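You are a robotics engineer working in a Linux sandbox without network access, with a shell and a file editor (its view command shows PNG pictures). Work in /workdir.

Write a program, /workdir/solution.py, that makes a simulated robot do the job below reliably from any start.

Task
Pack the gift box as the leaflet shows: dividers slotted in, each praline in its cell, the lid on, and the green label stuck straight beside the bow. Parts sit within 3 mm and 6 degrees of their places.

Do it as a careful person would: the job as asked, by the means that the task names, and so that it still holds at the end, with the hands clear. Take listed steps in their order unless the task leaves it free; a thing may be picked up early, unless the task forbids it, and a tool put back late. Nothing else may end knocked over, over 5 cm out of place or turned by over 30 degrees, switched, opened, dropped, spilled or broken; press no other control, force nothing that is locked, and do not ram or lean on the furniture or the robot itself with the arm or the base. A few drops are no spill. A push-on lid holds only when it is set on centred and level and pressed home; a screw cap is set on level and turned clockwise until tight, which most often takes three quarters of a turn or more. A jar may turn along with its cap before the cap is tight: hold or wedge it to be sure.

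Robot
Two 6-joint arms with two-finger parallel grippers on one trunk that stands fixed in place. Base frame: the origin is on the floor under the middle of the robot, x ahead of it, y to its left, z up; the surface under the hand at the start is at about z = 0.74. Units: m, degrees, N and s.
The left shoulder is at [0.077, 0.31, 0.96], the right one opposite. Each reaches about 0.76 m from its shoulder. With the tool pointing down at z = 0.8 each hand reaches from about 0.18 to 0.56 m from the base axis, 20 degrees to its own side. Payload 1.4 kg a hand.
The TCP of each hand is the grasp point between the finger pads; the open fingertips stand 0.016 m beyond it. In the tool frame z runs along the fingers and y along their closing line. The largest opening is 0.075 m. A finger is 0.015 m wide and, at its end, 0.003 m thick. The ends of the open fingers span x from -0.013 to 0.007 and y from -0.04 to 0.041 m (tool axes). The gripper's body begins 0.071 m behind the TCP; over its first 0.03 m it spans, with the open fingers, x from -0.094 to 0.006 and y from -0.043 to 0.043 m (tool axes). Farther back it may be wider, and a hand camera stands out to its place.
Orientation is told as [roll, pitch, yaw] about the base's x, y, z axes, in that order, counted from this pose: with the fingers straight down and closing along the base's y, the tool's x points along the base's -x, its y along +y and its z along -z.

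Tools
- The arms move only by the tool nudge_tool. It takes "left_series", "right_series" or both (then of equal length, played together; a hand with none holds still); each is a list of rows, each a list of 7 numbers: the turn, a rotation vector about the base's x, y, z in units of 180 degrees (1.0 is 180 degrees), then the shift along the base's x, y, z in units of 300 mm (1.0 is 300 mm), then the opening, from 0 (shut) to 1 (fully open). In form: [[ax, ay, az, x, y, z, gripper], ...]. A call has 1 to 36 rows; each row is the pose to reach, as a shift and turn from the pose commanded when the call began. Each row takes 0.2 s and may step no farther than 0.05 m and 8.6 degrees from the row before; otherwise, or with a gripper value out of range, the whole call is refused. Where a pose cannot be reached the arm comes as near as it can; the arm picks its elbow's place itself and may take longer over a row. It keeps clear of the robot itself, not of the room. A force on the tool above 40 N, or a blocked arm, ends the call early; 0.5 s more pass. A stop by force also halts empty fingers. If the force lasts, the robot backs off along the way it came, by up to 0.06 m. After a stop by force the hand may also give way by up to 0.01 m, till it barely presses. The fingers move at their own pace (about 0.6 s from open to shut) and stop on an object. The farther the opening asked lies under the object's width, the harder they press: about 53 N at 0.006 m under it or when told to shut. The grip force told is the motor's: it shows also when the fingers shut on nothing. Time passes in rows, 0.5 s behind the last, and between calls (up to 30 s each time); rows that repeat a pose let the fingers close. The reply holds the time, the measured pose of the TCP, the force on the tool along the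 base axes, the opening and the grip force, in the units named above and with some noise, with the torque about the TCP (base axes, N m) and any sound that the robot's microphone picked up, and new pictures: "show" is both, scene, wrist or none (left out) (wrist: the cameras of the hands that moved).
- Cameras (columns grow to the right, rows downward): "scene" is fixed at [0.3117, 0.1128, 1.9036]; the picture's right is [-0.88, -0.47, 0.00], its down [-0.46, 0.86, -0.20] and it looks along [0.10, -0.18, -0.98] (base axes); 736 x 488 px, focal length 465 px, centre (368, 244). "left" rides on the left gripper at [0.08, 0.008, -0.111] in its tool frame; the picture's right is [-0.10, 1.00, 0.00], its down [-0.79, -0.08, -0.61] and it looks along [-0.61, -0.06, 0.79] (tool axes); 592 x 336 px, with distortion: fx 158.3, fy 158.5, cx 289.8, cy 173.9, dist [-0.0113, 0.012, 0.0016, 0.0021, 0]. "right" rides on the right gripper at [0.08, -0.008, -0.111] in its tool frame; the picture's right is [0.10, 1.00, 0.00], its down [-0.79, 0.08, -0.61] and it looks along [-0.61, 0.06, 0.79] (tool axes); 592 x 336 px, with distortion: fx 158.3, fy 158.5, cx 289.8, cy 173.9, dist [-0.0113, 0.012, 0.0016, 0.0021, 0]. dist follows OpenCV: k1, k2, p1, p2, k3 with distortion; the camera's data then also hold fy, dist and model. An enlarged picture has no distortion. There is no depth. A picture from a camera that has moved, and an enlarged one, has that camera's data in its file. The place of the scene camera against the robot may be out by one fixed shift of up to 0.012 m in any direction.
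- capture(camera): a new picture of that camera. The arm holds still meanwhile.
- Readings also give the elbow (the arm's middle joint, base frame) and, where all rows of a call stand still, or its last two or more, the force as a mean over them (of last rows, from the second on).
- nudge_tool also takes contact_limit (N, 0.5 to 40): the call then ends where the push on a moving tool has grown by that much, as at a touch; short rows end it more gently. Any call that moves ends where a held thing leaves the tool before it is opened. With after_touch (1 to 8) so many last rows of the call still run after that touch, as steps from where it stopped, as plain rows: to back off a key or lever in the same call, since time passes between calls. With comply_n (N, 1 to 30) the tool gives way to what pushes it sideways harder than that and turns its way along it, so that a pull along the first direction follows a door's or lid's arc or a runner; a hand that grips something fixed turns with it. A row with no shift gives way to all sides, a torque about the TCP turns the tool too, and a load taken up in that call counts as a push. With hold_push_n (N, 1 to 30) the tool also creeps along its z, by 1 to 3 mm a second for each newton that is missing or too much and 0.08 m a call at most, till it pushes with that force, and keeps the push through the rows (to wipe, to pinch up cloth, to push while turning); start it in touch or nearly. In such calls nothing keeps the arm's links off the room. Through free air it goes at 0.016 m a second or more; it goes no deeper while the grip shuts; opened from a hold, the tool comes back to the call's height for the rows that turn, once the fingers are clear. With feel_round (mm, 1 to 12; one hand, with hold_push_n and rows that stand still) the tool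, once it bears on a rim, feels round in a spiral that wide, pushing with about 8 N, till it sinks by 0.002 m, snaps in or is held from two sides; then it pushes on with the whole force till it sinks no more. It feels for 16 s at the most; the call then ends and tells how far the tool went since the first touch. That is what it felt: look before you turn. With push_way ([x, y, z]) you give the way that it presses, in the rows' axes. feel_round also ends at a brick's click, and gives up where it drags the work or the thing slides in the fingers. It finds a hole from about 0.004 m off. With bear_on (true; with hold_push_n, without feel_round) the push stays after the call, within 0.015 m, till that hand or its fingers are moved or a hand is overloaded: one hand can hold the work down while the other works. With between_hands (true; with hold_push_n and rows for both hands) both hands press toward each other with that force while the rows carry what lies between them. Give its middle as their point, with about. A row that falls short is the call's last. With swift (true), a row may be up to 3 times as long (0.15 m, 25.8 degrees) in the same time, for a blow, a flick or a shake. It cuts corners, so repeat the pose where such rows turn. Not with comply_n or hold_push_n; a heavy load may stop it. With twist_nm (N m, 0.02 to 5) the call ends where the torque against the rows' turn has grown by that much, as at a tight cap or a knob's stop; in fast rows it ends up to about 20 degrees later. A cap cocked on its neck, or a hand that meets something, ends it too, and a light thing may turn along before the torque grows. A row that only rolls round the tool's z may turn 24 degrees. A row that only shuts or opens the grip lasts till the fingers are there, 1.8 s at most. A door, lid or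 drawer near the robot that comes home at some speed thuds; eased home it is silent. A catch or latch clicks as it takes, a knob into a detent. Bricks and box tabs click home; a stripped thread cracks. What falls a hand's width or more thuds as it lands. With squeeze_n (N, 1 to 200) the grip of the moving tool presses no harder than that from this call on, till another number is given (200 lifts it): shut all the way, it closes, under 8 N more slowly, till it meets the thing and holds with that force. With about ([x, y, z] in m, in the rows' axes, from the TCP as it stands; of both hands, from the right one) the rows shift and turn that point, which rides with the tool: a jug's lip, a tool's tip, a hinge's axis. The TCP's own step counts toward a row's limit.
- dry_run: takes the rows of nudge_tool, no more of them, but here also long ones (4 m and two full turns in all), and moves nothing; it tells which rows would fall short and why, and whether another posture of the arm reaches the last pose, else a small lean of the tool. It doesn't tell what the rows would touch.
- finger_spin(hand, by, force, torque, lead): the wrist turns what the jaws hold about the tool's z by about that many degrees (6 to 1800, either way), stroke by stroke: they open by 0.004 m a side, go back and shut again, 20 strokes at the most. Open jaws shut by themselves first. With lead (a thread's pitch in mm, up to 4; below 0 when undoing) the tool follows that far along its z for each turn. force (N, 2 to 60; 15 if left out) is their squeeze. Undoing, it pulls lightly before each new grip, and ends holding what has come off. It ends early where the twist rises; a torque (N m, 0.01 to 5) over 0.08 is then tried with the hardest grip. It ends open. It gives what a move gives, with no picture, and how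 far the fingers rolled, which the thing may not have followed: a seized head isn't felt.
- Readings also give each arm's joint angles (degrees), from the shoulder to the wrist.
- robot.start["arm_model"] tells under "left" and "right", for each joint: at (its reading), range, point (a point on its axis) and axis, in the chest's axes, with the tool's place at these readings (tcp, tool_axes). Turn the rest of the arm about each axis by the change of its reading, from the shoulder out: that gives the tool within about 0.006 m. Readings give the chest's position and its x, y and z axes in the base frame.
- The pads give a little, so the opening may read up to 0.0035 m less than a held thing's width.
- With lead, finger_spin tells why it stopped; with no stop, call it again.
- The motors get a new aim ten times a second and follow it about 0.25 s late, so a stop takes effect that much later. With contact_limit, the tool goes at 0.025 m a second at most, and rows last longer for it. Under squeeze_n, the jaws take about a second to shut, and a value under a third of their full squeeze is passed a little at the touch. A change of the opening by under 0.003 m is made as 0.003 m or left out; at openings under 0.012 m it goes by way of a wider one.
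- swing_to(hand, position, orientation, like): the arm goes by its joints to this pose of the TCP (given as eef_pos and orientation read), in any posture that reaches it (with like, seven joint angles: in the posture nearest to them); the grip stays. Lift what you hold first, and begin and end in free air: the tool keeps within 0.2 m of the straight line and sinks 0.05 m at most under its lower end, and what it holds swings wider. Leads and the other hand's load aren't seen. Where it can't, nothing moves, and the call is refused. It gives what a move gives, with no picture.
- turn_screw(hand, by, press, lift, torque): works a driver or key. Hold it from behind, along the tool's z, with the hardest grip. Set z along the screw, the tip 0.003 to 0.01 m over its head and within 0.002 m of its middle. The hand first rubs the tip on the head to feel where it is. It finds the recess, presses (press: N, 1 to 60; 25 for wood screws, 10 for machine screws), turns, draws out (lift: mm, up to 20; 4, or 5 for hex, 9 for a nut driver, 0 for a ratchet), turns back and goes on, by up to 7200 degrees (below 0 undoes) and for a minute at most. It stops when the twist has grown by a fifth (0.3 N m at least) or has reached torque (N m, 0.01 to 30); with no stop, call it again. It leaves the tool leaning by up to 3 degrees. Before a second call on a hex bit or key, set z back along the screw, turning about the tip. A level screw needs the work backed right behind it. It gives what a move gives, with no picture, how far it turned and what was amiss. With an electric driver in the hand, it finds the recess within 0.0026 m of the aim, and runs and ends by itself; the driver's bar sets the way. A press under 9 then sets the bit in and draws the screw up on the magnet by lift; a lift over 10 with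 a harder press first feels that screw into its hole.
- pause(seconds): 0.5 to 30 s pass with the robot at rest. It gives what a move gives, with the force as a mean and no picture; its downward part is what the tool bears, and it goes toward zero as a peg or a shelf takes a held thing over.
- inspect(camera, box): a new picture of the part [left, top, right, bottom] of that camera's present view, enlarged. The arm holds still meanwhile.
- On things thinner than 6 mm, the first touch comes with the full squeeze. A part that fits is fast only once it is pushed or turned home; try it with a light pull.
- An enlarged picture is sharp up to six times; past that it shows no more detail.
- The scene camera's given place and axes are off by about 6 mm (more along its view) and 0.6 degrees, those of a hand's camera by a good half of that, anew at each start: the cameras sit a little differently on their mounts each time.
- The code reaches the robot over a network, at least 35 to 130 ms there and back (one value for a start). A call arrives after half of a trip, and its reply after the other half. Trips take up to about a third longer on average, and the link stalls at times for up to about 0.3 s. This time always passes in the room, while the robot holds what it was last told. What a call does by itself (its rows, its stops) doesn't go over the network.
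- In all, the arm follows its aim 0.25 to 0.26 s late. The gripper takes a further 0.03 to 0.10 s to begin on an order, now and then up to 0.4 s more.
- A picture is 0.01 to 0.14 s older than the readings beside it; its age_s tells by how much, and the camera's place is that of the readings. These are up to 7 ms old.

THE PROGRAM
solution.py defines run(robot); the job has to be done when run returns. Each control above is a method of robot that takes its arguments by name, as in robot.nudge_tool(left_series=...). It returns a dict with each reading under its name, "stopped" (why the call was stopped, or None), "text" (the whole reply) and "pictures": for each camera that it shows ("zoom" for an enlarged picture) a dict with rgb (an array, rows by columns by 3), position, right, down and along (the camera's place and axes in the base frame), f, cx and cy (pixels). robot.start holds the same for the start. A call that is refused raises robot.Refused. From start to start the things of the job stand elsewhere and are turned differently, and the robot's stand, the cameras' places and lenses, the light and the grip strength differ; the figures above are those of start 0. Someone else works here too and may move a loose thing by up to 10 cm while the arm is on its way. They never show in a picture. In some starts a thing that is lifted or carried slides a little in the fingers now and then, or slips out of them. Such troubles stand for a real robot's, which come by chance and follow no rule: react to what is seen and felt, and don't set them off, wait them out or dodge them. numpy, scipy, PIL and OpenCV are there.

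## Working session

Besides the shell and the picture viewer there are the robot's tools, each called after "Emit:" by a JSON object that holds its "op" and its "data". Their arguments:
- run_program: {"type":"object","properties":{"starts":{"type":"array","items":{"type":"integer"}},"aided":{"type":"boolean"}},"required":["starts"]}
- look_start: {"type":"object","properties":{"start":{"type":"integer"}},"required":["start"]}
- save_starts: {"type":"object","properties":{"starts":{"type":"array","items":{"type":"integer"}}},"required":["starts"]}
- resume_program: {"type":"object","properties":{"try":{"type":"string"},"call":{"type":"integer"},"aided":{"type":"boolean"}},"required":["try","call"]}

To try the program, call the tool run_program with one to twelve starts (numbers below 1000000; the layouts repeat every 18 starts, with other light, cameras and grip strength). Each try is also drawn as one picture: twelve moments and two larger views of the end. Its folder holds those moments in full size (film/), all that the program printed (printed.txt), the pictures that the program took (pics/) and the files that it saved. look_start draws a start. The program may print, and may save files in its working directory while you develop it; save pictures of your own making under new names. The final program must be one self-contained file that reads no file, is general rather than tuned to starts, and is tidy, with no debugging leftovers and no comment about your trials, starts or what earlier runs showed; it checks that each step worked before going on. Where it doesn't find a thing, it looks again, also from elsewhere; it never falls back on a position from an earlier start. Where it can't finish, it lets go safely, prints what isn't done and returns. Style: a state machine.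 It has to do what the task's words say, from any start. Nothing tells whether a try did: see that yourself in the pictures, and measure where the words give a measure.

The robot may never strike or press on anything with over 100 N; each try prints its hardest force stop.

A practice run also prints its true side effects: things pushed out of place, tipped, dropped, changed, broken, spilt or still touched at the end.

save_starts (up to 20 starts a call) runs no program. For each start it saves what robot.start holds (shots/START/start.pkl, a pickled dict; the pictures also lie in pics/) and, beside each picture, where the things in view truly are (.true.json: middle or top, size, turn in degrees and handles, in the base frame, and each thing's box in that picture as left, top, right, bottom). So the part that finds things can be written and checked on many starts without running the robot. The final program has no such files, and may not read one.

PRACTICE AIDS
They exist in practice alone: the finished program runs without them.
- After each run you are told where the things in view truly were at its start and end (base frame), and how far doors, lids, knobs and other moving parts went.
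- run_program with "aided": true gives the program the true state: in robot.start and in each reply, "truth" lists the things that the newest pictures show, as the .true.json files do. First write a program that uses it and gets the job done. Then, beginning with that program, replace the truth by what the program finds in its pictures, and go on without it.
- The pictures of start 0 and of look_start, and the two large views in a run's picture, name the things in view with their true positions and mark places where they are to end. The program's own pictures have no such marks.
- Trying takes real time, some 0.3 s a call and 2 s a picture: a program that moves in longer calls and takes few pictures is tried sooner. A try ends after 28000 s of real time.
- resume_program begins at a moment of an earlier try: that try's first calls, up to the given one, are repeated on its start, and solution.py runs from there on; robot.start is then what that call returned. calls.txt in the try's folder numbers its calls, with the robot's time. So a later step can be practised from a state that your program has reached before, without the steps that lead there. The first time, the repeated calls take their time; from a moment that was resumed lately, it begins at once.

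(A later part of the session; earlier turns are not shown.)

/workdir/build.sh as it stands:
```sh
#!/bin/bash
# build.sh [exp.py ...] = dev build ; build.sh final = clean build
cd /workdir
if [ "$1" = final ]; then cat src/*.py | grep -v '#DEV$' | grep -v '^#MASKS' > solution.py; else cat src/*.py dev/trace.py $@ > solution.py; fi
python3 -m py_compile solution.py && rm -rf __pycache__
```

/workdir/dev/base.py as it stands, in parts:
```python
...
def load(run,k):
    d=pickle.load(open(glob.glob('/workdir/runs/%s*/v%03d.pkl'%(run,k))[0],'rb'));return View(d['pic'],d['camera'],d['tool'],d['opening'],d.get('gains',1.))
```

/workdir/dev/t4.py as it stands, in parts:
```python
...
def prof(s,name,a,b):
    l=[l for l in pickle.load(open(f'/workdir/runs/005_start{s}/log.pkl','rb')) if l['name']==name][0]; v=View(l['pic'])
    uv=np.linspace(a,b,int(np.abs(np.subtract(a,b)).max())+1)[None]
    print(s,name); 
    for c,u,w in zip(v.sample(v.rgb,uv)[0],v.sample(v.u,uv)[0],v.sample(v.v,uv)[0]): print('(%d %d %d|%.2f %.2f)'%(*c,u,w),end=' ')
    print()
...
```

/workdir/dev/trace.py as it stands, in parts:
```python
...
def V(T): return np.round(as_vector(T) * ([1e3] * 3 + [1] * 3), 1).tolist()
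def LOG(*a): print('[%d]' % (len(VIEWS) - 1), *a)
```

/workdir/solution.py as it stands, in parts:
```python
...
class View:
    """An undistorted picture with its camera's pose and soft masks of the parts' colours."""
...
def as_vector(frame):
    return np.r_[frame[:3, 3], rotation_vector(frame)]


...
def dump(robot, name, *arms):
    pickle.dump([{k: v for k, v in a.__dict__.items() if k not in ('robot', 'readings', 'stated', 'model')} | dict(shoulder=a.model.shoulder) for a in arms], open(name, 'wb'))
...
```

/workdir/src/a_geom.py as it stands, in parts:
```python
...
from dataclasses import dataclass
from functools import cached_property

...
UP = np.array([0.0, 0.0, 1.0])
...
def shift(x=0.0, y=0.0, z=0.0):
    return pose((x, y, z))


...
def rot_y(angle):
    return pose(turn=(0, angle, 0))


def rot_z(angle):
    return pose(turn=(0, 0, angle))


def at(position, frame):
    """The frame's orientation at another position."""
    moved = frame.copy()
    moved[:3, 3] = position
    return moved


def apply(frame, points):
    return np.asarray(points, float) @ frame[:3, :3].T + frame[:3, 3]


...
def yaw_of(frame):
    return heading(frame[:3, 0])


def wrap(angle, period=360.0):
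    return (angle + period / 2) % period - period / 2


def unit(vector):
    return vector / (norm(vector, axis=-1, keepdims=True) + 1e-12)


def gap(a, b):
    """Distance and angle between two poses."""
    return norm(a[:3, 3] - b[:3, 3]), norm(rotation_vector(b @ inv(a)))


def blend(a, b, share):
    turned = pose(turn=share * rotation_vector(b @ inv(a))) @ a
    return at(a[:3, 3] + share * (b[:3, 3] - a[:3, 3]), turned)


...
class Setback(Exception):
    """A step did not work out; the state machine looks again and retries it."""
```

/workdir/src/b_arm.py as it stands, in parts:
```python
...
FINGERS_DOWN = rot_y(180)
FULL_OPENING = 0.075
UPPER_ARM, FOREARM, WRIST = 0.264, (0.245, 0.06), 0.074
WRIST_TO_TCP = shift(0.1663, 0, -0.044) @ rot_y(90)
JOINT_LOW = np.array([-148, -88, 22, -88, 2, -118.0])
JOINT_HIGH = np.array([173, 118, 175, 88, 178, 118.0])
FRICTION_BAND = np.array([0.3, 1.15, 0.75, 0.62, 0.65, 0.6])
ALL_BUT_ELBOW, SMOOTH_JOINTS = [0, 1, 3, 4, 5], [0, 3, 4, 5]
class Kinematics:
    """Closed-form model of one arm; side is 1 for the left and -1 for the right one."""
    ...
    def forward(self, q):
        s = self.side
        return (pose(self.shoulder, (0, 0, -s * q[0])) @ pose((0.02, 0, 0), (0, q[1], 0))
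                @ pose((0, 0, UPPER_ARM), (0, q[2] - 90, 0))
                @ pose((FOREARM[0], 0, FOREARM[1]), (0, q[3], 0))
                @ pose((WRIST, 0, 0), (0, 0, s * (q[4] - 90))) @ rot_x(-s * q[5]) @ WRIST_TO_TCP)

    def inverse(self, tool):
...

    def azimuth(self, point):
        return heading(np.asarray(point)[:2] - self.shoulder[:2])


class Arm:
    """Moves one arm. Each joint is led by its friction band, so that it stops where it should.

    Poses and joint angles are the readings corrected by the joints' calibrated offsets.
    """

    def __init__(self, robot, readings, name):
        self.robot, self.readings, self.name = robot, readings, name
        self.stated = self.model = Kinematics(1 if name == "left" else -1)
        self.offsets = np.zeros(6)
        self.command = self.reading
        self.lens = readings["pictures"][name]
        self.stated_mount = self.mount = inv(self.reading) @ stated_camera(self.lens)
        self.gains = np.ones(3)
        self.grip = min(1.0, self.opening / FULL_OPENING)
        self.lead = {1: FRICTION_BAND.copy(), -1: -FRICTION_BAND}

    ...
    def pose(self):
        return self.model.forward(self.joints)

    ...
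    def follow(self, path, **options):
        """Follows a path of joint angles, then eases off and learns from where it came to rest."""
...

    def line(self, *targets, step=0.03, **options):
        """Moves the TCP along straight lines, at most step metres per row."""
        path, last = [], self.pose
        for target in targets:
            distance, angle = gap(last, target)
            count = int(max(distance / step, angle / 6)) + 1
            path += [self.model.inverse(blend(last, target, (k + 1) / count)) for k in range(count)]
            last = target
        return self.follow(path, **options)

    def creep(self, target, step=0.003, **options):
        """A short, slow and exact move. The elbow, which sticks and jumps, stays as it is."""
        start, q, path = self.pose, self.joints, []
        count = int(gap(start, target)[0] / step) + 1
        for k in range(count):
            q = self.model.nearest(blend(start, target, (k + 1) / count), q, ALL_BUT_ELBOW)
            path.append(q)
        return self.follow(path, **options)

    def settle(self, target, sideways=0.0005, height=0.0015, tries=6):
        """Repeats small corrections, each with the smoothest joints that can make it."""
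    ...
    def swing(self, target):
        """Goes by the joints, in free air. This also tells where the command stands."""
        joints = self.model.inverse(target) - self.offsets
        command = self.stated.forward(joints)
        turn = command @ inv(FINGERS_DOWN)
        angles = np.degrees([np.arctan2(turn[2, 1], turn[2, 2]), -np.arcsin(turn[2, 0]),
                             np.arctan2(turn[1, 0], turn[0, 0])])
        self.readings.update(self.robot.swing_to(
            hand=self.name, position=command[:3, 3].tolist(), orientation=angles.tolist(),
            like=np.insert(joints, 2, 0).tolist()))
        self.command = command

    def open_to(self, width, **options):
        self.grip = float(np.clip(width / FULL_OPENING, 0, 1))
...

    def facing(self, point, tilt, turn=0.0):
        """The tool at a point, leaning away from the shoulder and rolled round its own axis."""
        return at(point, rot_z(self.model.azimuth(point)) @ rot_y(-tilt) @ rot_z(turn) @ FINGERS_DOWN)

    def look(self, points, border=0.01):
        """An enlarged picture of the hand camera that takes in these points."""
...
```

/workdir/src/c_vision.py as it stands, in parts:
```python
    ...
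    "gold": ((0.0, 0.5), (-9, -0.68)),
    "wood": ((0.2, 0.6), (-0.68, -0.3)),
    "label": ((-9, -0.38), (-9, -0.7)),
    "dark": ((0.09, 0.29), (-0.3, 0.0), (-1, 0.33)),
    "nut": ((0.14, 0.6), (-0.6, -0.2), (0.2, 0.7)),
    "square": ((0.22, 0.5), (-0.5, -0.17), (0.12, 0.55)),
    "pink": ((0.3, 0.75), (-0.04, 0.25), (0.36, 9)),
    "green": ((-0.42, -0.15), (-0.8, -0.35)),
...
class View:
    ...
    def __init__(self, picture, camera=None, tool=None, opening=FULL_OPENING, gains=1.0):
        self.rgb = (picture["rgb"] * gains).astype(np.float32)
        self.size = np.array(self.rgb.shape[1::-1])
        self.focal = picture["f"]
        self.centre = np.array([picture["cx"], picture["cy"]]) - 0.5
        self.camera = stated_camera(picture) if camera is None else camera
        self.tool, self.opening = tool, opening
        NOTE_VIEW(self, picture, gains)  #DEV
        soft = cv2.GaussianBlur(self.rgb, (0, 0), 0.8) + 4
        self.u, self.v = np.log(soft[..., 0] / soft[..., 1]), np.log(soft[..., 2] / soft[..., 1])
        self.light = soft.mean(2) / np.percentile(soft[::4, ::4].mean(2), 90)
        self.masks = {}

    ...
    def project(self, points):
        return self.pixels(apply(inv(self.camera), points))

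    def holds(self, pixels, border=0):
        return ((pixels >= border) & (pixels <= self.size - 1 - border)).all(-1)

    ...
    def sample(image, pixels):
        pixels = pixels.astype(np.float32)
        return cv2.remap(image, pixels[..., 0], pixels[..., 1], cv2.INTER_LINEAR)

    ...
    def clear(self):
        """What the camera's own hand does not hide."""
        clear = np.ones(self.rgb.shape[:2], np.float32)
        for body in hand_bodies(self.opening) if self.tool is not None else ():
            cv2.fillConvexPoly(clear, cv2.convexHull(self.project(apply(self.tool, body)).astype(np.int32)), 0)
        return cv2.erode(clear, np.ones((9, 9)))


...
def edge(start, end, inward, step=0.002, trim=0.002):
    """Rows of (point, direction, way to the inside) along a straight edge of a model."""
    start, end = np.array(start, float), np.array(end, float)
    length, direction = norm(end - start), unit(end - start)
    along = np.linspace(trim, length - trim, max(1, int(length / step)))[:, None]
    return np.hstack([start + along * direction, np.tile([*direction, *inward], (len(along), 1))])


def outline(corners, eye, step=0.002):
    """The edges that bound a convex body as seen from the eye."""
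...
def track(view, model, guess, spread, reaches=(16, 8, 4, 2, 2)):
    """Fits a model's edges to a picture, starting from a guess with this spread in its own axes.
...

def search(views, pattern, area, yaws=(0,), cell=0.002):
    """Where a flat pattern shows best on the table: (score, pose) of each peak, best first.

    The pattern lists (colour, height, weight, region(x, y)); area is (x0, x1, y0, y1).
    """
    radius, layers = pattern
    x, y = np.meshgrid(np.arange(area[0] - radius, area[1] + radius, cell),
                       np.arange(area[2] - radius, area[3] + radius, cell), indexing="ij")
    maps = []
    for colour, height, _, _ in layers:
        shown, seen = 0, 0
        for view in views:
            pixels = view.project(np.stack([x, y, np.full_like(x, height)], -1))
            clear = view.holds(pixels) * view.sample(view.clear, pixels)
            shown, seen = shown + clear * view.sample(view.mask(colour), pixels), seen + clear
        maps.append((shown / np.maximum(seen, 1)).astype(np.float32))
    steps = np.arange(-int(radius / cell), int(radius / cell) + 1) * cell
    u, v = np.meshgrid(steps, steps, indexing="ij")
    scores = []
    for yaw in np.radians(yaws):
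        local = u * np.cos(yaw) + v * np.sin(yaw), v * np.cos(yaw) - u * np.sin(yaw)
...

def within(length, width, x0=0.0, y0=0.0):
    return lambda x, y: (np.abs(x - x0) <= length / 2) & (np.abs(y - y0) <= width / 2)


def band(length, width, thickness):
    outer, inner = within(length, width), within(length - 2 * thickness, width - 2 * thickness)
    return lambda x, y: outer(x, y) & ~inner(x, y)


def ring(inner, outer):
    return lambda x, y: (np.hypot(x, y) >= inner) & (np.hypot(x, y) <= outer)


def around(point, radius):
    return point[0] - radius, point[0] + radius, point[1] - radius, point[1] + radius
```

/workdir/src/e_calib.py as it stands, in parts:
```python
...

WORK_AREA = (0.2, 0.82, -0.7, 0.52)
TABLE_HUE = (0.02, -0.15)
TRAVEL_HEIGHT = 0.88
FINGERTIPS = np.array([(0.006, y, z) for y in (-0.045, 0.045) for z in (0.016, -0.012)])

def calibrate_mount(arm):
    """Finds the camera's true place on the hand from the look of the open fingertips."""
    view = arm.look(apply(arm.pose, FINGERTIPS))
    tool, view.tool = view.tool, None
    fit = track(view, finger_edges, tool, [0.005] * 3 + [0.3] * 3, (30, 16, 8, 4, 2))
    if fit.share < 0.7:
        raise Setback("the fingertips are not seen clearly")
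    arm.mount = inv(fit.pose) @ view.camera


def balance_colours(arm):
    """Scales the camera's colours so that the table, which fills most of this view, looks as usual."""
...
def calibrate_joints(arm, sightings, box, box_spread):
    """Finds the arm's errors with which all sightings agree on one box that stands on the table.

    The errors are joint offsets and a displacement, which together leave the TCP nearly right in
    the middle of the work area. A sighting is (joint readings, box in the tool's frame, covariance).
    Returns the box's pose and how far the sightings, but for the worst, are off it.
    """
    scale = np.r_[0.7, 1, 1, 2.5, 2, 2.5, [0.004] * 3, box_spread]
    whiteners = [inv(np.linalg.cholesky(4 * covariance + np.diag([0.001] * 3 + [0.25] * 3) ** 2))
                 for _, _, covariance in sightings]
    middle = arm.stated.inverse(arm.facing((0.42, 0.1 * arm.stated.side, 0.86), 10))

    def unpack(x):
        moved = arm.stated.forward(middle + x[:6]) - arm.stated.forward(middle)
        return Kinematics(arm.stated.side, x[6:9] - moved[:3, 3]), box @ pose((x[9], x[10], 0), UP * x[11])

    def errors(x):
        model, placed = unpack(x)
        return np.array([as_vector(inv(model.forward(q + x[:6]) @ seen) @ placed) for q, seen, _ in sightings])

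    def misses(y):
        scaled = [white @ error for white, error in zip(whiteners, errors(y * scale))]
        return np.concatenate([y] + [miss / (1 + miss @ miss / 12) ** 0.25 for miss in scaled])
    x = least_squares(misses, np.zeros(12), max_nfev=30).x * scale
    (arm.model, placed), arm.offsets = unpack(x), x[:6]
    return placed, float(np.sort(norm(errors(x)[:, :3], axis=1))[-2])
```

```bash
cd /workdir; python3 - <<'EOF'
s=open('src/b_arm.py').read()
old=s[s.index('    def line(self, *targets'):s.index('    def creep(self')]
new='''    def line(self, *targets, step=0.03, **options):
        """Moves the TCP along straight lines, at most step metres per row."""
        stops = (self.pose, *targets)
        return self.follow([q for a, b in zip(stops, targets) for q in self.model.line(a, b, step)], **options)

'''
s=s.replace(old,new)
s=s.replace('''    def azimuth(self, point):''','''    def strain(self, tool):
        """What it costs to hold this pose: nothing while all joints are well within their range."""
        q = self.inverse(tool)
        margins = np.minimum(q - JOINT_LOW, JOINT_HIGH - q)
        return np.inf if margins.min() < 2 else float(np.square(np.maximum(1 - margins / COMFORT, 0)).sum())

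    def line(self, start, end, step):
        distance, angle = gap(start, end)
        count = int(max(distance / step, angle / 6)) + 1
        return [np.clip(self.inverse(blend(start, end, (k + 1) / count)), JOINT_LOW, JOINT_HIGH)
                for k in range(count)]

    def azimuth(self, point):''')
s=s.replace('''FRICTION_BAND =''','''COMFORT = np.array([20, 20, 40, 20, 20, 20.0])
FRICTION_BAND =''',1)
s=s.replace('''                self.command = self.reading
                self.lead =''','''                self.command, self.synced = self.reading, False
                self.lead =''')
s=s.replace('''        self.command = self.reading
        self.lens''','''        self.command, self.synced = self.reading, False
        self.lens''')
s=s.replace('''        self.command = command

    def open_to''','''        self.command, self.synced = command, True

    def open_to''')
s=s.replace('''    def facing(self''','''    def close(self, force=200):
        """Shuts the fingers and returns the width at which they stop."""
        self.open_to(0, squeeze_n=force)
        return self.opening

    def facing(self''')
open('src/b_arm.py','w').write(s)

s=open('src/c_vision.py').read()
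s=s.replace('''"wood": ((0.2, 0.6), (-0.68, -0.3)),''','''"wood": ((0.2, 0.62), (-0.68, -0.24)),''')
s=s.replace('''    "dark": ((0.09, 0.29), (-0.3, 0.0), (-1, 0.33)),
    "nut": ((0.14, 0.6), (-0.6, -0.2), (0.2, 0.7)),
    "square": ((0.22, 0.5), (-0.5, -0.17), (0.12, 0.55)),
''','''    "dark": ((0.07, 0.3), (-0.27, 0.0), (-1, 0.38)),
    "milk": ((0.2, 0.46), (-0.46, -0.19), (0.12, 0.62)),
    "cream": ((-0.03, 0.11), (-0.3, -0.12), (0.55, 9)),
''')
open('src/c_vision.py','w').write(s)
EOF
cat > src/d_parts.py <<'EOF'


# ---------------------------------------------------------------------------- the parts

TABLE = 0.74
BOX_LENGTH, BOX_WIDTH, BOX_HEIGHT, WALL, FLOOR, PITCH = 0.239, 0.082, 0.030, 0.003, 0.004, 0.039
DIVIDER_HEIGHT, DIVIDER_THICKNESS, RACK_HEIGHT = 0.016, 0.002, 0.010
LABEL_LENGTH, LABEL_WIDTH, DISPENSER_HEIGHT = 0.06, 0.05, 0.076


@dataclass(eq=False)
class Shape:
    """A kind of thing. Its frame lies in the middle of its underside."""
    name: str
    size: tuple
    edges: callable
    pattern: tuple = None
    share: float = 0.45

    @cached_property
    def corners(self):
        return cuboid(*self.size)


def cuboid(length, width, height, foot=0.0):
    return np.array([(x * length / 2, y * width / 2, foot + z * height)
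                     for x in (-1, 1) for y in (-1, 1) for z in (0, 1)])


def hand_bodies(opening):
    """Corner points of the convex pieces of the two fingers, in the tool's frame."""
    levels = [[(x, opening / 2 + y, z) for x in (0.006, back) for y in (0, thickness)]
              for z, back, thickness in FINGER_SECTIONS]
    return [np.array(a + b) * [1, side, 1] for side in (-1, 1) for a, b in zip(levels, levels[1:])]


def finger_edges(_eye):
    """The outline of the fully open fingertips, in the tool's frame."""
    rows = []
    for side in (-1, 1):
        y = FULL_OPENING / 2
        for start, end, inward, step in (
                ((0.006, y + 0.0034, 0.013), (0.006, y + 0.0068, -0.006), (0, -1, 0), 0.001),
                ((0.005, y, 0.0156), (-0.004, y, 0.0156), (0, 1, 0), 0.001),
                ((-0.0062, y, 0.0141), (-0.017, y, 0.0023), (0, 1, 0), 0.001),
                ((0.006, y + 0.0016, 0.016), (0.006, y + 0.0024, 0.016), (0, 0, -1), 0.0004)):
            rows.append(edge(*np.array([start, end, inward]) * [1, side, 1], step, 0))
    return [(np.vstack(rows), "hand", "not hand")]


def box_edges(eye):
    """The box's outline, the inner edge of its rim and the borders of its golden floor."""
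    outer, rims, floor, rim = [], [], [], UP * BOX_HEIGHT
    for k in range(4):
        out, along = rot_z(90 * k)[:3, :2].T

        def side(a, b, height, inward):
            return edge(out * a - along * b + height, out * a + along * b + height, inward)
        a, b = np.roll([BOX_LENGTH / 2, BOX_WIDTH / 2], k)
        outer.append(side(a, b, 0, UP) if eye @ out > a else side(a, b, rim, -out))
        a, b = a - WALL, b - WALL
        if eye @ out > a:
            floor.append(side(a, b, rim, out))
        elif eye @ out < a - 0.15 * eye[2]:
            rims.append(side(a, b, rim, -UP))
            rows = side(a, b, UP * FLOOR, UP)
            sight = rows[:, :3] + (eye - rows[:, :3]) * (BOX_HEIGHT - FLOOR) / (eye[2] - FLOOR)
            shown = (np.abs(sight[:, :2]) < [BOX_LENGTH / 2 - WALL, BOX_WIDTH / 2 - WALL]).all(1)
            floor.append(rows[shown & (np.abs(wrap(rows[:, :3] @ along, PITCH)) > 0.008)])
    return [(np.vstack(rows), inside, outside) for rows, inside, outside in (
        (outer, "reddish", "not reddish"), (rims, "lining", "not lining"), (floor, "reddish", "gold")) if rows]


def rack_edges(eye):
    return [(outline(RACK.corners, eye), "wood", "not wood gold")]


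def label_edges(eye):
    return [(outline(LABEL.corners, eye, 0.001), "label", "not label")]


BOX = Shape("box", (BOX_LENGTH, BOX_WIDTH, BOX_HEIGHT), box_edges, (0.14, [
    ("maroon", BOX_HEIGHT, 1.0, band(BOX_LENGTH, BOX_WIDTH, 0.005)),
    ("maroon", BOX_HEIGHT, -0.5, within(0.2, 0.02)),
    ("gold", BOX_HEIGHT / 2, 0.3, within(0.2, 0.05))]), 0.35)
RACK = Shape("rack", (0.15, 0.26, RACK_HEIGHT), rack_edges, (0.17, [
    ("wood", RACK_HEIGHT, 1.0, band(0.15, 0.26, 0.012)),
    ("wood", RACK_HEIGHT, -0.7, band(0.175, 0.285, 0.012))]))
LABEL = Shape("label", (LABEL_LENGTH, LABEL_WIDTH, 0), label_edges, (0.05, [
    ("label", DISPENSER_HEIGHT, 1.0, band(LABEL_LENGTH, LABEL_WIDTH, 0.008)),
    ("label", DISPENSER_HEIGHT, -0.5, band(LABEL_LENGTH + 0.02, LABEL_WIDTH + 0.02, 0.008)),
    ("label", DISPENSER_HEIGHT, -0.3, within(0.012, 0.02, 0.013))]))


@dataclass(eq=False)
class Divider:
    """A divider with its slot in the rack's frame and its place in the box's frame."""
    length: float
    slot: np.ndarray
    place: np.ndarray

    @property
    def size(self):
        return self.length, DIVIDER_THICKNESS, DIVIDER_HEIGHT


LONG_DIVIDER = Divider(0.232, pose((0.054, 0, FLOOR), UP * 90), shift(z=FLOOR))
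SHORT_DIVIDERS = [Divider(0.075, shift(-0.029, 0.05 * k, FLOOR), pose((-PITCH * k, 0, FLOOR), UP * 90))
                  for k in (0, 1, -1, 2, -2)]
EOF
python3 - <<'EOF'
s=open('/workdir/src/c_vision.py').read()
s=s.replace("np.full_like(x, height)], -1))","np.full_like(x, TABLE + height)], -1))")
old=s[s.index('def search(views'):s.index('def within(')]
new='''def search(view, pattern, area, yaws, cell=0.003):
    """Where a flat pattern shows best on the table: (score, pose).

    The pattern lists (colour, height, weight, region(x, y)); area is (x0, x1, y0, y1).
    """
    radius, layers = pattern
    x, y = np.meshgrid(np.arange(area[0] - radius, area[1] + radius, cell),
                       np.arange(area[2] - radius, area[3] + radius, cell), indexing="ij")
    maps = []
    for colour, height, _, _ in layers:
        pixels = view.project(np.stack([x, y, np.full_like(x, TABLE + height)], -1))
        maps.append(view.sample(view.mask(colour) * view.clear, pixels))
    steps = np.arange(-int(radius / cell), int(radius / cell) + 1) * cell
    u, v = np.meshgrid(steps, steps, indexing="ij")
    scores = []
    for yaw in np.radians(yaws):
        local = u * np.cos(yaw) + v * np.sin(yaw), v * np.cos(yaw) - u * np.sin(yaw)
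        regions = [region(*local).astype(np.float32) for _, _, _, region in layers]
        scores.append(sum(cv2.filter2D(image, -1, region * layer[2] / region.sum())
                          for image, region, layer in zip(maps, regions, layers)))
    scores = np.array(scores) * ((x >= area[0]) & (x <= area[1]) & (y >= area[2]) & (y <= area[3]))
    way, i, j = np.unravel_index(scores.argmax(), scores.shape)
    return float(scores.max()), pose((x[i, j], y[i, j], TABLE), UP * yaws[way])


def spots(view, rings, height, area, cell=0.003):
    """Round things at this height above the table: (score, position) of each one.

    rings lists (colour, radius, weight); they are circles that face the camera.
    """
    x, y = np.meshgrid(np.arange(area[0], area[1], cell), np.arange(area[2], area[3], cell), indexing="ij")
    seen = apply(inv(view.camera), np.stack([x, y, np.full_like(x, TABLE + height)], -1)).astype(np.float32)
    right = unit(np.cross(seen, [0, 1, 0]))
    down = unit(np.cross(seen, right))
    score = 0
    for colour, radius, weight in rings:
        mask = view.mask(colour) * view.clear
        for angle in np.radians(np.arange(0, 360, 40)):
            pixels = view.pixels(seen + radius * (np.cos(angle) * right + np.sin(angle) * down))
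            score = score + view.sample(mask, pixels) * weight / 9
    score = cv2.GaussianBlur(score, (0, 0), 0.5) * view.holds(view.pixels(seen), 8) * (seen[..., 2] > 0.05)
    found = []
    while score.max() > 0.55:
        k = np.unravel_index(score.argmax(), score.shape)
        near = np.hypot(x - x[k], y - y[k]) < 0.024
        peak = near * np.maximum(score - 0.8 * score[k], 0)
        found.append((float(score[k]), np.array([np.average(x, weights=peak), np.average(y, weights=peak), TABLE])))
        score[near] = 0
    return found


'''
s=s.replace(old,new)
s=s.replace('''def ring(inner, outer):
    return lambda x, y: (np.hypot(x, y) >= inner) & (np.hypot(x, y) <= outer)


''','')
s=s.replace("self.rgb = (picture[\"rgb\"] * gains).astype(np.float32)","self.rgb = (picture[\"rgb\"] * gains).astype(np.float32)")
open('/workdir/src/c_vision.py','w').write(s)
s=open('/workdir/src/b_arm.py').read()
s=s.replace('''FULL_OPENING = 0.075
''','''FULL_OPENING = 0.075
FINGERTIP = 0.016
# A finger's cross-sections along the tool's z: (z, x of its slanted edge, thickness).
FINGER_SECTIONS = np.array([(FINGERTIP, -0.005, 0.003), (-0.009, -0.029, 0.008),
                            (-0.03, -0.052, 0.017), (-0.068, -0.094, 0.027)])
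''')
open('/workdir/src/b_arm.py','w').write(s)
EOF
```

```text
(no output)
```

```bash
cd /workdir; cat >> src/d_parts.py <<'EOF'

LID_HEIGHT, RIBBON = 0.015, 0.016


def lid_edges(eye):
    rows = [edge((side * RIBBON / 2, a, LID_HEIGHT), (side * RIBBON / 2, b, LID_HEIGHT), (-side, 0, 0), 0.001)
            for side in (-1, 1) for a, b in ((-0.044, -0.012), (0.012, 0.044))]
    return [(np.vstack(rows), "gold", "not gold")]


LID = Shape("lid", (0.245, 0.088, LID_HEIGHT), lid_edges, (0.08, [
    ("gold", LID_HEIGHT, 0.7, within(RIBBON, 0.088)),
    ("gold", LID_HEIGHT + 0.01, 0.3, within(0.06, RIBBON)),
    ("gold", LID_HEIGHT, -2.0, band(0.12, 0.12, 0.012))]))


def turned(profile, sides=28):
    """Corner points of a body with these (radius, height) pairs, given in millimetres."""
    angles = np.radians(90 + np.arange(sides) * 360 / sides)
    return np.array([(r * np.cos(a), r * np.sin(a), z) for r, z in profile for a in angles]) / 1000


@dataclass(eq=False)
class Kind:
    """A kind of praline. It has flats every `flats` degrees and looks the same every `period`."""
    name: str
    colour: str
    body: np.ndarray
    width: float = 0.027
    flats: float = 0
    period: float = 0

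    def edges(self, eye):
        return [(outline(self.body, eye, 0.001), self.colour, "not " + self.colour)]

    def spots(self, view, area):
        if self.colour == "cream":
            return spots(view, (("milk", 0.002, 1.0), ("not cream", 0.0085, -1.0)), 0.021, area)
        return spots(view, ((self.colour, 0.008, 0.75), (self.colour, 0.004, 0.25), (self.colour, 0.02, -1.3),
                            ("label", 0.02, -1.0)), 0.012, area)


DOME = turned(((13.5, 0), (13.5, 9), (12.9, 13), (11, 17), (7.5, 20.3), (3, 22)))
KINDS = (Kind("dark dome", "dark", DOME),
         Kind("white nut", "cream", turned(((13.5, 0), (13.5, 16), (12, 18)))),
         Kind("square milk", "milk", cuboid(0.025, 0.025, 0.02), 0.025, 90, 180),
         Kind("pink fluted", "pink", DOME),
         Kind("green pistachio", "green", turned(((14.4, 0), (14.4, 16), (11.5, 20)), 6), 0.025, 60, 60),
         Kind("red dome", "red", DOME))


@dataclass(eq=False)
class Praline:
    kind: Kind
    pose: np.ndarray


# The leaflet's back row from left to right, then its front row; places are in the box's frame.
CELLS = ([Praline(kind, shift((k - 2.5) * PITCH, PITCH / 2, FLOOR)) for k, kind in enumerate(KINDS)]
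         + [Praline(kind, shift((k - 2.5) * PITCH, -PITCH / 2, FLOOR)) for k, kind in enumerate(KINDS[::-1])])
EOF
cat > src/f_room.py <<'EOF'


# ---------------------------------------------------------------------------- keeping clear


@dataclass
class Solid:
    """An upright block with rounded vertical edges that stands on its frame's origin."""
    frame: np.ndarray
    size: tuple
    radius: float = 0.0

    def distance(self, points):
        local = (points - self.frame[:3, 3]) @ self.frame[:3, :3]
        flat = np.abs(local[:, :2]) - np.array(self.size[:2]) / 2 + self.radius
        beside = norm(np.maximum(flat, 0), axis=1) + np.minimum(flat.max(1), 0) - self.radius
        above = local[:, 2] - self.size[2]
        return np.hypot(np.maximum(beside, 0), np.maximum(above, 0)) + np.minimum(np.maximum(beside, above), 0)


TABLE_TOP = Solid(shift(z=TABLE), (9, 9, 0))
ROBOT_BASE = Solid(shift(z=TABLE), (0.33, 0.85, 0.113))


@lru_cache(maxsize=None)
def hand_spheres(opening):
    """The hand as rows of (x, y, z, radius) in the tool's frame."""
    depths, backs, thicknesses = FINGER_SECTIONS[::-1].T
    rows = []
    for z in (FINGERTIP, 0.011, 0.006, 0.0, -0.008, -0.018, -0.03, -0.048, -0.068):
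        back, thickness = np.interp(z, depths, backs), np.interp(z, depths, thicknesses)
        for x in np.linspace(0.006, back, 3 + int(-back / 0.012)):
            rows += [(x, side * (opening / 2 + y), z, 0) for side in (-1, 1) for y in (0, thickness)]
    rows += [(x, y, -0.086, 0.016) for x in (-0.08, -0.044, -0.008) for y in (-0.03, 0, 0.03)]
    rows += [(-0.044, 0, z, 0.04) for z in (-0.13, -0.17)]
    rows += [(x, 0, -0.121, 0.008) for x in (0.02, 0.04, 0.06)] + [(0.088, 0, -0.121, 0.018)]
    return np.array(rows)


def clearance(tool, spheres, solids):
    points = apply(tool, spheres[:, :3])
    return min((solid.distance(points) - spheres[:, 3]).min() for solid in solids)


def crowding(room, wanted):
    """What it costs to have less room than wanted; touching is out of the question."""
    return np.inf if room < 0.0005 else 4 * max(1 - room / wanted, 0) ** 2


def cheapest(options, cost, what):
    costs = [cost(option) for option in options]
    if not costs or not np.isfinite(min(costs)):
        raise Setback("there is no way to " + what)
    return options[int(np.argmin(costs))]


def box_walls(box):
    walls = [(shift(y=side * (BOX_WIDTH - WALL) / 2), (BOX_LENGTH, WALL, BOX_HEIGHT)) for side in (-1, 1)]
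    walls += [(shift(x=side * (BOX_LENGTH - WALL) / 2), (WALL, BOX_WIDTH, BOX_HEIGHT)) for side in (-1, 1)]
    return [Solid(box @ frame, size) for frame, size in walls]


def footprint(shape, step=0.02):
    """Points all over the underside of a thing, as spheres in its frame."""
    xs, ys = (np.linspace(-side / 2, side / 2, 2 + int(side / step)) for side in shape.size[:2])
    return np.array([(x, y, 0.002, 0) for x in xs for y in ys])


def plate_grip(along, depth, tilt, turn):
    """The tool on an upright plate that runs along x, with the fingers' lowest corner at this height."""
    lean = rot_z(turn) @ rot_y(-tilt) @ FINGERS_DOWN @ shift(z=-FINGERTIP)
    return shift(along, 0, depth + 0.006 * abs(np.sin(np.radians(tilt)))) @ lean
EOF
sed -i 's/from functools import cached_property/from functools import cached_property, lru_cache/' src/a_geom.py
python3 - <<'EOF'
s=open('/workdir/src/e_calib.py').read()
s=s.replace('''WORK_AREA = (0.2, 0.82, -0.7, 0.52)
''','').replace('''TRAVEL_HEIGHT = 0.88
''','')
open('/workdir/src/e_calib.py','w').write(s)
EOF
cat > src/g_cell.py <<'EOF'


# ---------------------------------------------------------------------------- the workplace

WORK_AREA = (0.2, 0.84, -0.72, 0.55)
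TRAVEL_HEIGHTS = (0.79, 0.81, 0.84, 0.87, 0.91)
# Where on the table the cameras are aimed, in this order, to search for each thing.
LOOKOUTS = {BOX: ((0.44, -0.12), (0.33, -0.25), (0.45, 0.05), (0.55, -0.2)),
            RACK: ((0.52, -0.42), (0.44, -0.52), (0.6, -0.32)),
            LID: ((0.6, -0.08), (0.5, -0.2), (0.6, 0.08), (0.38, 0.05)),
            LABEL: ((0.52, 0.38), (0.44, 0.44), (0.58, 0.28))}


def level(frame):
    return pose(frame[:3, 3], UP * yaw_of(frame))


def raised(frame, by):
    return shift(z=by) @ frame


class Workplace:
    """The two arms, what they know of the things on the table, and how they look and get about."""

    def __init__(self, robot):
        readings = dict(robot.start)
        self.left, self.right = Arm(robot, readings, "left"), Arm(robot, readings, "right")
        self.known = {}
        self.loose, self.packed, self.slotted = [], [], []
        self.parked = set()

    def solids(self, *without):
        """Everything that the hands must keep clear of, but for the things named."""
        def whole(shape, frame):
            if shape is BOX:
                return box_walls(frame)
            if shape is LABEL:
                return [Solid(at((*apply(frame, (0.038, 0, 0))[:2], TABLE), frame), (0.14, 0.12, DISPENSER_HEIGHT))]
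            extra = [Solid(frame, (0.064, 0.02, LID_HEIGHT + 0.018))] if shape is LID else []
            return [Solid(frame, shape.size)] + extra
        solids = [TABLE_TOP, ROBOT_BASE]
        for shape, frame in self.known.items():
            solids += whole(shape, frame) if shape not in without else []
        for divider in (LONG_DIVIDER, *SHORT_DIVIDERS):
            holder, frame = (BOX, divider.place) if divider in self.slotted else (RACK, divider.slot)
            if holder in self.known and holder not in without and divider not in without:
                solids.append(Solid(self.known[holder] @ frame, divider.size))
        frames = [praline.pose for praline in self.loose if praline not in without]
        frames += [self.known[BOX] @ cell.pose for cell in self.packed if cell not in without]
        return solids + [Solid(frame, (0.029, 0.029, 0.022), 0.0145) for frame in frames]

    def cost(self, arm, tool, opening, solids, wanted=0.012):
        strain = arm.model.strain(tool)
        return strain if np.isinf(strain) else strain + crowding(clearance(tool, hand_spheres(opening), solids), wanted)

    def travel(self, arm, target, load=None, without=(), lowest=0.84):
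        """Goes up, across by the joints and down again, as low as the hand and its load stay clear."""
        if target is not None:
            self.park(self.right if arm is self.left else self.left)
            self.parked.discard(arm.name)
        else:
            target = arm.facing((0.3, 0.4 * arm.model.side, 0.95), 10)
        spheres, solids, start = hand_spheres(round(arm.opening, 3)), self.solids(*without), arm.pose
        spheres = spheres if load is None else np.vstack([spheres, load])
        for height in [height for height in TRAVEL_HEIGHTS if height >= lowest]:
            above, over = (raised(end, max(height - end[2, 3], 0)) for end in (start, target))
            up, down = arm.model.line(start, above, 0.02), arm.model.line(over, target, 0.02)
            count = int(max(np.abs(down[0] - up[-1]).max() / 5, gap(above, over)[0] / 0.04)) + 1
            across = np.linspace(up[-1], arm.model.line(over, over, 1)[0], count + 1)
            if min(clearance(arm.model.forward(q), spheres, solids) for q in across) > 0.012:
                break
        arm.follow([*up, *across[1:], *down])

    def park(self, arm):
        if arm.name not in self.parked:
            self.travel(arm, None)
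            self.parked.add(arm.name)

    def viewpoint(self, arm, point, distance, tilt=0, turn=0):
        """A pose from which the camera sees a point this far ahead of the fingers."""
        solids = self.solids()
        options = [(extra, arm.facing(point, tilt + extra, turn) @ shift(z=-distance)) for extra in range(0, 64, 4)]
        return cheapest(options, lambda option: option[0] / 30 + self.cost(arm, option[1], FULL_OPENING, solids, 0.04),
                        "look from there")[1]

    def overview(self, arm, point, distance=0.24):
        """Goes to take a wide picture of the table around a point."""
        self.travel(arm, self.viewpoint(arm, (*point[:2], TABLE), distance))
        return arm.look(apply(arm.pose, [(x, y, 0.24) for x in (0.1, -0.14) for y in (-0.27, 0.27)]), 0)

    def arm_for(self, point):
        return self.left if point[1] > 0.04 and self.left.calibrated else self.right

    def recognise(self, view, shape, area, yaw=0):
        """The fit of a thing that stands somewhere in this area, if the picture shows it."""
        score, guess = search(view, shape.pattern, area, np.arange(-90, 90, 4) + yaw)
        guess = raised(guess, DISPENSER_HEIGHT if shape is LABEL else 0)
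        fit = track(view, shape.edges, guess, [0.015] * 3 + [4] * 3, (24, 12, 6, 3, 2))
        LOG("recognise", shape.name, "%.2f %.2f" % (score, fit.share), V(fit.pose))  #DEV
        return fit if score > 0.55 and fit.share > shape.share else None

    def find(self, shape):
        """Searches the table for a thing, beginning where it was last seen."""
        last = self.known.get(shape)
        for point in ([] if last is None else [last[:2, 3]]) + list(LOOKOUTS[shape]):
            view = self.overview(self.arm_for(point), point)
            fit = self.recognise(view, shape, WORK_AREA, 0 if last is None else yaw_of(last))
            if fit:
                self.known[shape] = level(fit.pose)
                return self.known[shape]
        raise Setback("the %s is not to be seen" % shape.name)

    def measure(self, arm, shape, view=None):
        """Measures a known thing from where the arm is. Returns how far it is from where it was."""
        last = self.known[shape]
        view = view or arm.look(apply(last, shape.corners))
        fit = track(view, shape.edges, last, [0.005] * 3 + [1.5] * 3, (16, 8, 4, 2, 2))
        LOG("measure", shape.name, "%.2f" % fit.share, V(fit.pose))  #DEV
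        if fit.share < shape.share:
            fit = self.recognise(view, shape, around(last[:3, 3], 0.12), yaw_of(last))
        if not fit:
            raise Setback("the %s is not where it was" % shape.name)
        self.known[shape] = fit.pose
        return norm(apply(fit.pose, shape.corners) - apply(last, shape.corners), axis=1).max()

    def note_pralines(self, view):
        """Brings the list of loose pralines up to date for the part of the table in this picture."""
        def shown(point):
            pixels = view.project(cuboid(0.045, 0.045, 0.03) + point)
            return view.holds(pixels, 4).all() and view.sample(view.clear, pixels[None]).all()
        solids = [Solid(frame, (*shape.size[:2], 1)) for shape, frame in self.known.items() if shape in (BOX, RACK)]
        seen = sorted(((score, point, kind) for kind in KINDS for score, point in kind.spots(view, (0.2, 0.84, -0.3, 0.55))),
                      key=lambda spot: -spot[0])
        fresh = []
        for _, point, kind in seen:
            if (all(solid.distance(point[None])[0] > 0.006 for solid in solids)
                    and all(norm(point - other.pose[:3, 3]) > 0.02 for other in fresh)):
                fresh.append(Praline(kind, pose(point)))
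        self.loose = fresh + [old for old in self.loose if not shown(old.pose[:3, 3])
                              and all(gap(old.pose, new.pose)[0] > 0.022 for new in fresh)]

    def calibrate(self, arm):
        """Learns the arm's camera and joints from its own fingers and from five looks at the box."""
        side = arm.model.side
        arm.open_to(FULL_OPENING)
        self.travel(arm, at((0.36, 0.1 * side, 1.0), rot_y(-15) @ FINGERS_DOWN))
        balance_colours(arm)
        for point in ((0.25, 0.22), (0.27, 0.36), (0.26, 0.08), (0.3, 0.48)):
            self.travel(arm, at((point[0], point[1] * side, 0.88), FINGERS_DOWN))
            if calibrate_mount(arm):
                break
        else:
            raise Setback("the fingertips are not seen clearly")
        first = BOX not in self.known
        box = self.find(BOX) if first else self.known[BOX]
        box, sightings = at((*box[:2, 3], TABLE), level(box)), []
        for tilt, turn in ((10, 0), (30, -50), (5, 55), (35, 35), (5, -35)):
            self.travel(arm, self.viewpoint(arm, box[:3, 3], 0.21, tilt, turn) @ shift(x=0.03))
            view = arm.look(apply(box, BOX.corners), 0.03)
            fit = self.recognise(view, BOX, around(box[:3, 3], 0.12), yaw_of(box))
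            if fit:
                sightings.append((arm.model.inverse(view.tool), inv(view.tool) @ fit.pose, fit.covariance))
        if len(sightings) >= 4:
            box, error = calibrate_joints(arm, sightings, box, (0.03, 0.03, 5) if first else (0.003, 0.003, 0.5))
            LOG("calibrated", arm.name, arm.offsets, V(box), "%.1f" % (error * 1e3))  #DEV
            self.known[BOX], arm.calibrated = box, error < 0.004
        if not arm.calibrated:
            raise Setback("the looks at the box do not agree")
EOF
python3 - <<'EOF'
s=open('/workdir/src/e_calib.py').read()
s=s.replace('''    """Finds the camera's true place on the hand from the look of the open fingertips."""''','''    """Finds the camera's true place on the hand from the look of the open fingertips, if it can."""''')
s=s.replace('''    if fit.share < 0.7:
        raise Setback("the fingertips are not seen clearly")
    arm.mount = inv(fit.pose) @ view.camera
''','''    LOG("mount %.2f" % fit.share, V(inv(tool) @ fit.pose))  #DEV
    if fit.share > 0.7:
        arm.mount = inv(fit.pose) @ view.camera
    return fit.share > 0.7
''')
s=s.replace('''    The errors are joint offsets and a displacement, which together leave the TCP nearly right in
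    the middle of the work area. A sighting is (joint readings, box in the tool's frame, covariance).
''','''    The errors are joint offsets and a displacement, which together leave the TCP nearly right in
    the middle of the work area. A sighting is (joint readings, box in the tool's frame, covariance).
''')
open('/workdir/src/e_calib.py','w').write(s)
s=open('/workdir/src/g_cell.py').read()
s=s.replace("sightings.append((arm.model.inverse(view.tool), inv","sightings.append((arm.model.inverse(view.tool) - arm.offsets, inv")
open('/workdir/src/g_cell.py','w').write(s)
s=open('/workdir/src/b_arm.py').read()
s=s.replace("self.offsets = np.zeros(6)\n","self.offsets, self.calibrated = np.zeros(6), False\n")
open('/workdir/src/b_arm.py','w').write(s)
EOF
```

```text
(no output)
```

```bash
cd /workdir; cat > src/h_job.py <<'EOF'


# ---------------------------------------------------------------------------- the job

WORK_POSE = (0.355, -0.16, 150)
PLATE_OPENING = 0.02
DIVIDER_GRIP = 0.0085
ATTEMPTS = 6


class Packer(Workplace):
    """The states of the job. Each does one step, checks it and returns the next state."""

    def start(self):
        for arm in (self.left, self.right):
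            arm.swing(arm.facing((0.3, 0.4 * arm.model.side, 0.95), 10))
        self.parked = {"left", "right"}
        return self.calibrate_right

    def calibrate_right(self):
        self.calibrate(self.right)
        return self.survey_near

    def survey_near(self):
        self.find(RACK)
        self.find(LID)
        for point in ((0.46, 0.0), (0.3, -0.03)):
            self.note_pralines(self.overview(self.right, point))
        LOG([(p.kind.name[0], V(p.pose)[:2]) for p in self.loose])  #DEV
        return self.set_box

    def approach(self, arm, shape, grip):
        """Brings the open fingers round a plate of a known thing, after a last look from just above."""
        arm.grip = PLATE_OPENING / FULL_OPENING
        self.travel(arm, raised(self.known[shape] @ grip, 0.03))
        for _ in range(4):
            if self.measure(arm, shape) < 0.007:
                target = self.known[shape] @ grip
                arm.line(raised(target, 0.018), raised(target, 0.001), step=0.008)
                arm.settle(target, 0.0007, 0.001)
                return
            arm.line(raised(self.known[shape] @ grip, 0.03))
        raise Setback("the %s keeps moving" % shape.name)

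    def pinch(self, arm, thickness, what):
        width = arm.close()
        LOG("pinch", width)  #DEV
        if not thickness - 0.0015 < width < thickness + 0.002:
            raise Setback("the fingers missed the " + what)

    def let_go(self, arm, opening=0.01, rise=0.04):
        arm.open_to(opening)
        arm.line(raised(arm.pose, rise), step=0.01)

    def set_box(self):
        """Carries the empty box by a wall to a free place that suits both arms."""
        arm, box, others = self.right, self.known[BOX], self.solids(BOX)[1:]
        x, y, yaw = WORK_POSE
        places = [(norm([dx / 0.04, dy / 0.05, turn / 20]) ** 2, pose((x + dx, y + dy, TABLE), UP * (yaw + turn)))
                  for dx in np.arange(-0.015, 0.05, 0.015) for dy in np.arange(-0.06, 0.1, 0.015)
                  for turn in range(-10, 31, 10)]
        place = cheapest(places, lambda option: option[0] + 3 * crowding(
            clearance(option[1], footprint(BOX), others), 0.05), "find room for the box")[1]
        walls = [shift(y=side * (BOX_WIDTH - WALL) / 2) for side in (-1, 1)]
        options = [(wall @ plate_grip(along, BOX_HEIGHT - 0.012, tilt, turn), place @ rot_z(flip), tilt)
                   for wall in walls for along in (-PITCH / 2, PITCH / 2) for tilt in range(0, 41, 10)
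                   for turn in (0, 180) for flip in (0, 180)]
        solids = self.solids(BOX)
        grip, place, _ = cheapest(options, lambda option: option[2] / 60 + sum(
            self.cost(arm, frame @ option[0], PLATE_OPENING, solids) for frame in (box, option[1])), "take the box")
        self.approach(arm, BOX, grip)
        self.pinch(arm, WALL, "box")
        self.travel(arm, raised(place @ grip, 0.012), np.c_[apply(inv(grip), footprint(BOX)[:, :3]), footprint(BOX)[:, 3]],
                    (BOX,), 0.79)
        self.known[BOX] = arm.pose @ inv(grip)
        self.measure(arm, BOX)
        arm.line(place @ inv(self.known[BOX]) @ arm.pose, step=0.004)
        self.let_go(arm, PLATE_OPENING)
        self.known[BOX] = place @ rot_z(wrap(yaw - yaw_of(place)) // 180 * 0 + (180 if abs(wrap(yaw - yaw_of(place))) > 90 else 0))
        self.measure(arm, BOX)
        if gap(self.known[BOX], place)[0] > 0.015:
            raise Setback("the box is not at its working place")
        return self.calibrate_left

    def calibrate_left(self):
        self.calibrate(self.left)
        return self.slot_divider

    def divider_grips(self, divider, rack):
        """Ways to move a divider from its slot to its place: (cost, grip, place in the box's frame)."""
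        arm, solids, options = self.right, self.solids(divider), []
        spots = (-PITCH / 2, PITCH / 2) if divider is LONG_DIVIDER else (-0.016, -0.012, 0.012, 0.016)
        for along, tilt, turn in product(spots, range(-10, 36, 5), (0, 180)):
            grip = plate_grip(along, DIVIDER_GRIP, tilt, turn)
            taking = abs(tilt) / 40 + self.cost(arm, rack @ divider.slot @ grip, PLATE_OPENING, [ROBOT_BASE])
            for place in (divider.place, divider.place @ rot_z(180)) if np.isfinite(taking) else ():
                options.append((taking + self.cost(arm, self.known[BOX] @ place @ grip, 0.008, solids, 0.005), grip, place))
        return options

    def slot_divider(self):
        arm = self.right
        divider = next(part for part in (LONG_DIVIDER, *SHORT_DIVIDERS) if part not in self.slotted)
        cost, grip, place = cheapest(self.divider_grips(divider, self.known[RACK]), lambda option: option[0], "reach a divider")
        LOG("divider", round(cost, 2), V(grip), V(place))  #DEV
        self.approach(arm, RACK, divider.slot @ grip)
        self.pinch(arm, DIVIDER_THICKNESS, "divider")
        self.measure(arm, RACK)
        held = inv(arm.pose) @ self.known[RACK] @ divider.slot
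        LOG("held", V(grip @ held))  #DEV
        arm.line(raised(arm.pose, 0.012), step=0.003)
        self.travel(arm, raised(self.known[BOX] @ place @ inv(held), 0.04), None, (divider,), 0.81)
        self.measure(arm, BOX)
        self.job = divider, held, place
        return self.insert_divider

    def insert_divider(self):
        arm = self.right
        divider, held, place = self.job
        half, home = divider.length / 2, self.known[BOX] @ place
        way = np.sign(apply(inv(held), arm.mount[:3, 3])[0])
        slant = 2.5 if divider is LONG_DIVIDER else 5

        def tool(along, depth, angle):
            """The tool with the divider's lower corner, the one by the camera, this far under the rim."""
            corner = shift(way * (half + along), 0, BOX_HEIGHT - FLOOR - depth)
            return home @ corner @ rot_y(way * angle) @ shift(-way * half) @ inv(held)
        arm.line(tool(-0.003, -0.004, slant), step=0.005)
        arm.settle(tool(-0.003, -0.004, slant))
        SHOT(arm, apply(arm.pose @ held, cuboid(*divider.size)))  #DEV
        self.measure(arm, BOX)
        home = self.known[BOX] @ place
        for stage in (tool(-0.003, 0.003, slant), tool(0.002, 0.003, slant), tool(0.001, 0.011, slant / 2), tool(0, 0.014, 0), tool(0, 0.027, 0)):
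            arm.line(stage, step=0.003)
            LOG(V(inv(arm.pose @ held) @ stage @ held), arm.readings["right_ft_force"]); SCENE(self, home[:3, 3] + UP * .02, divider.length)  #DEV
        self.let_go(arm, 0.008, 0.05)
        self.slotted.append(divider)
        self.measure(arm, BOX)
        return self.slot_divider if len(self.slotted) < 3 else None


def run(robot):
    robot = WATCH(robot)  #DEV
    job = Packer(robot)
    state, setbacks = job.start, 0
    job, state = RESUME(robot, job, state)  #DEV
    while state:
        CHECKPOINT(robot, job, state)  #DEV
        state = state()
EOF
sed -i 's/^from functools import cached_property, lru_cache/from functools import cached_property, lru_cache\nfrom itertools import product/' src/a_geom.py
cat > dev/trace.py <<'EOF'


# ---- dev only
import pickle, time, os, io
np.set_printoptions(precision=2, suppress=True, linewidth=200)
VIEWS = []; COUNT = [0]; DEV = {}
def NOTE_VIEW(view, picture, gains):
    view.index = DEV['robot'].calls
    pickle.dump(dict(pic={k: v for k, v in picture.items()}, camera=view.camera, tool=view.tool, opening=view.opening, gains=gains), open('v%03d.pkl' % view.index, 'wb'))
def TRACE(view, points, found, misses, seen):
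    im = view.rgb[:, :, ::-1].clip(0,255).astype(np.uint8).copy()
    for q, m in zip(found, misses): im[int(round(q[1])), int(round(q[0]))] = (0, 255, 0) if abs(m) < .9 else (255, 0, 255)
    COUNT[0] += 1; cv2.imwrite('t%03d_%03d.jpg' % (view.index, COUNT[0]), im, [1, 93])
def V(T): return np.round(as_vector(T) * ([1e3] * 3 + [1] * 3), 1).tolist()
def LOG(*a):
    with open('log.txt', 'a') as f: print('[%d]' % DEV['robot'].calls, *a, file=f)
class WATCH:
    def __init__(self, robot): self.inner, self.calls, self.start, self.Refused = robot, 0, robot.start, robot.Refused; DEV['robot'] = self
    def __getattr__(self, name):
        def call(**k):
            self.calls += 1; r = getattr(self.inner, name)(**k)
            if r.get('stopped'): LOG('STOPPED', r['stopped'])
            for line in r['text'].splitlines():
                if not line.startswith(('time_s', 'left_', 'right_', 'chest')) and name != 'inspect': LOG('TEXT', line[:200])
            return r
        return call
def FIXED():
    d = {k: v for k, v in globals().items() if isinstance(v, (Shape, Divider))}
    d.update({'K%d' % i: v for i, v in enumerate(KINDS)}); d.update({'C%d' % i: v for i, v in enumerate(CELLS)}); d.update({'S%d' % i: v for i, v in enumerate(SHORT_DIVIDERS)})
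    d.update({k: v for k, v in globals().items() if isinstance(v, type) and v.__module__ == Shape.__module__}); d['robot'] = DEV['robot']
    return d
def CHECKPOINT(robot, job, state):
    ids = {id(v): k for k, v in FIXED().items()}
    class P(pickle.Pickler):
        def persistent_id(self, o): return ids.get(id(o))
    LOG('STATE', state.__name__, job.left.readings.get('time_s'), round(time.time() - DEV.setdefault('t0', time.time())))
    with open('ck%03d.pkl' % robot.calls, 'wb') as f: P(f, 2).dump((job, state.__name__, robot.calls))
def RESUME(robot, job, state):
    if not os.path.exists('/workdir/dev/resume.txt') or robot.start.get('time_s') == 0: return job, state
    fixed = FIXED()
    class U(pickle.Unpickler):
        def persistent_load(self, k): return fixed[k]
    path, *name = open('/workdir/dev/resume.txt').read().split()
    old, was, robot.calls = U(open(path, 'rb')).load()
    for k, v in job.__dict__.items(): old.__dict__.setdefault(k, v)
    return old, getattr(old, name[0] if name else was)
def SHOT(arm, points, border=.01): return arm.look(points, border)
def SCENE(job, P, size):
    r = DEV['robot']
    if 'scene' not in DEV: DEV['scene'] = View(r.capture(camera='scene')['pictures']['scene'])
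    v = DEV['scene']; u = v.project(P); w = max(30, .65 * size * v.focal / norm(P - v.camera[:3, 3])); u = np.clip(u, [w, w * .663], v.size - [w, w * .663])
    p = r.inspect(camera='scene', box=[int(x) for x in (u[0] - w, u[1] - w * .663, u[0] + w, u[1] + w * .663)])['pictures']['zoom']
    cv2.imwrite('s%03d.png' % r.calls, p['rgb'][:, :, ::-1])
EOF
python3 - <<'EOF'
s=open('/workdir/src/b_arm.py').read()
s=s.replace('''        self.robot, self.readings, self.name = robot, readings, name
        self.stated = self.model = Kinematics(1 if name == "left" else -1)
        self.offsets, self.calibrated = np.zeros(6), False
''','''        self.robot, self.readings, self.name = robot, readings, name
        self.stated = self.model = Kinematics(1 if name == "left" else -1)
        self.offsets, self.calibrated = np.zeros(6), False
        if "pictures" not in readings or name not in readings["pictures"]: return  #DEV
''')
open('/workdir/src/b_arm.py','w').write(s)
EOF
./build.sh && cat > tmp/pk.py <<'EOF'
import runpy,pickle,os
os.chdir('/workdir/tmp')
g=runpy.run_path('/workdir/solution.py')
class R:
    start=pickle.load(open('/workdir/shots/8/start.pkl','rb'));Refused=Exception
r=g['WATCH'](R());j=g['Packer'](r);j.known[g['BOX']]=g['pose']((.35,-.16,.74),(0,0,150));j.loose=[g['Praline'](g['KINDS'][0],g['pose']())]
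g['CHECKPOINT'](r,j,j.start);open('/workdir/dev/resume.txt','w').write('/workdir/tmp/ck000.pkl');r.start={}
j2,s=g['RESUME'](r,j,None);print(j2.known.keys()==j.known.keys(),s,j2.left.robot is r, j2.left.readings is j2.right.readings)
EOF
python3 tmp/pk.py
```

```text
True <bound method Packer.start of <<run_path>.Packer object at 0x7fac008cf4d0>> True True
```

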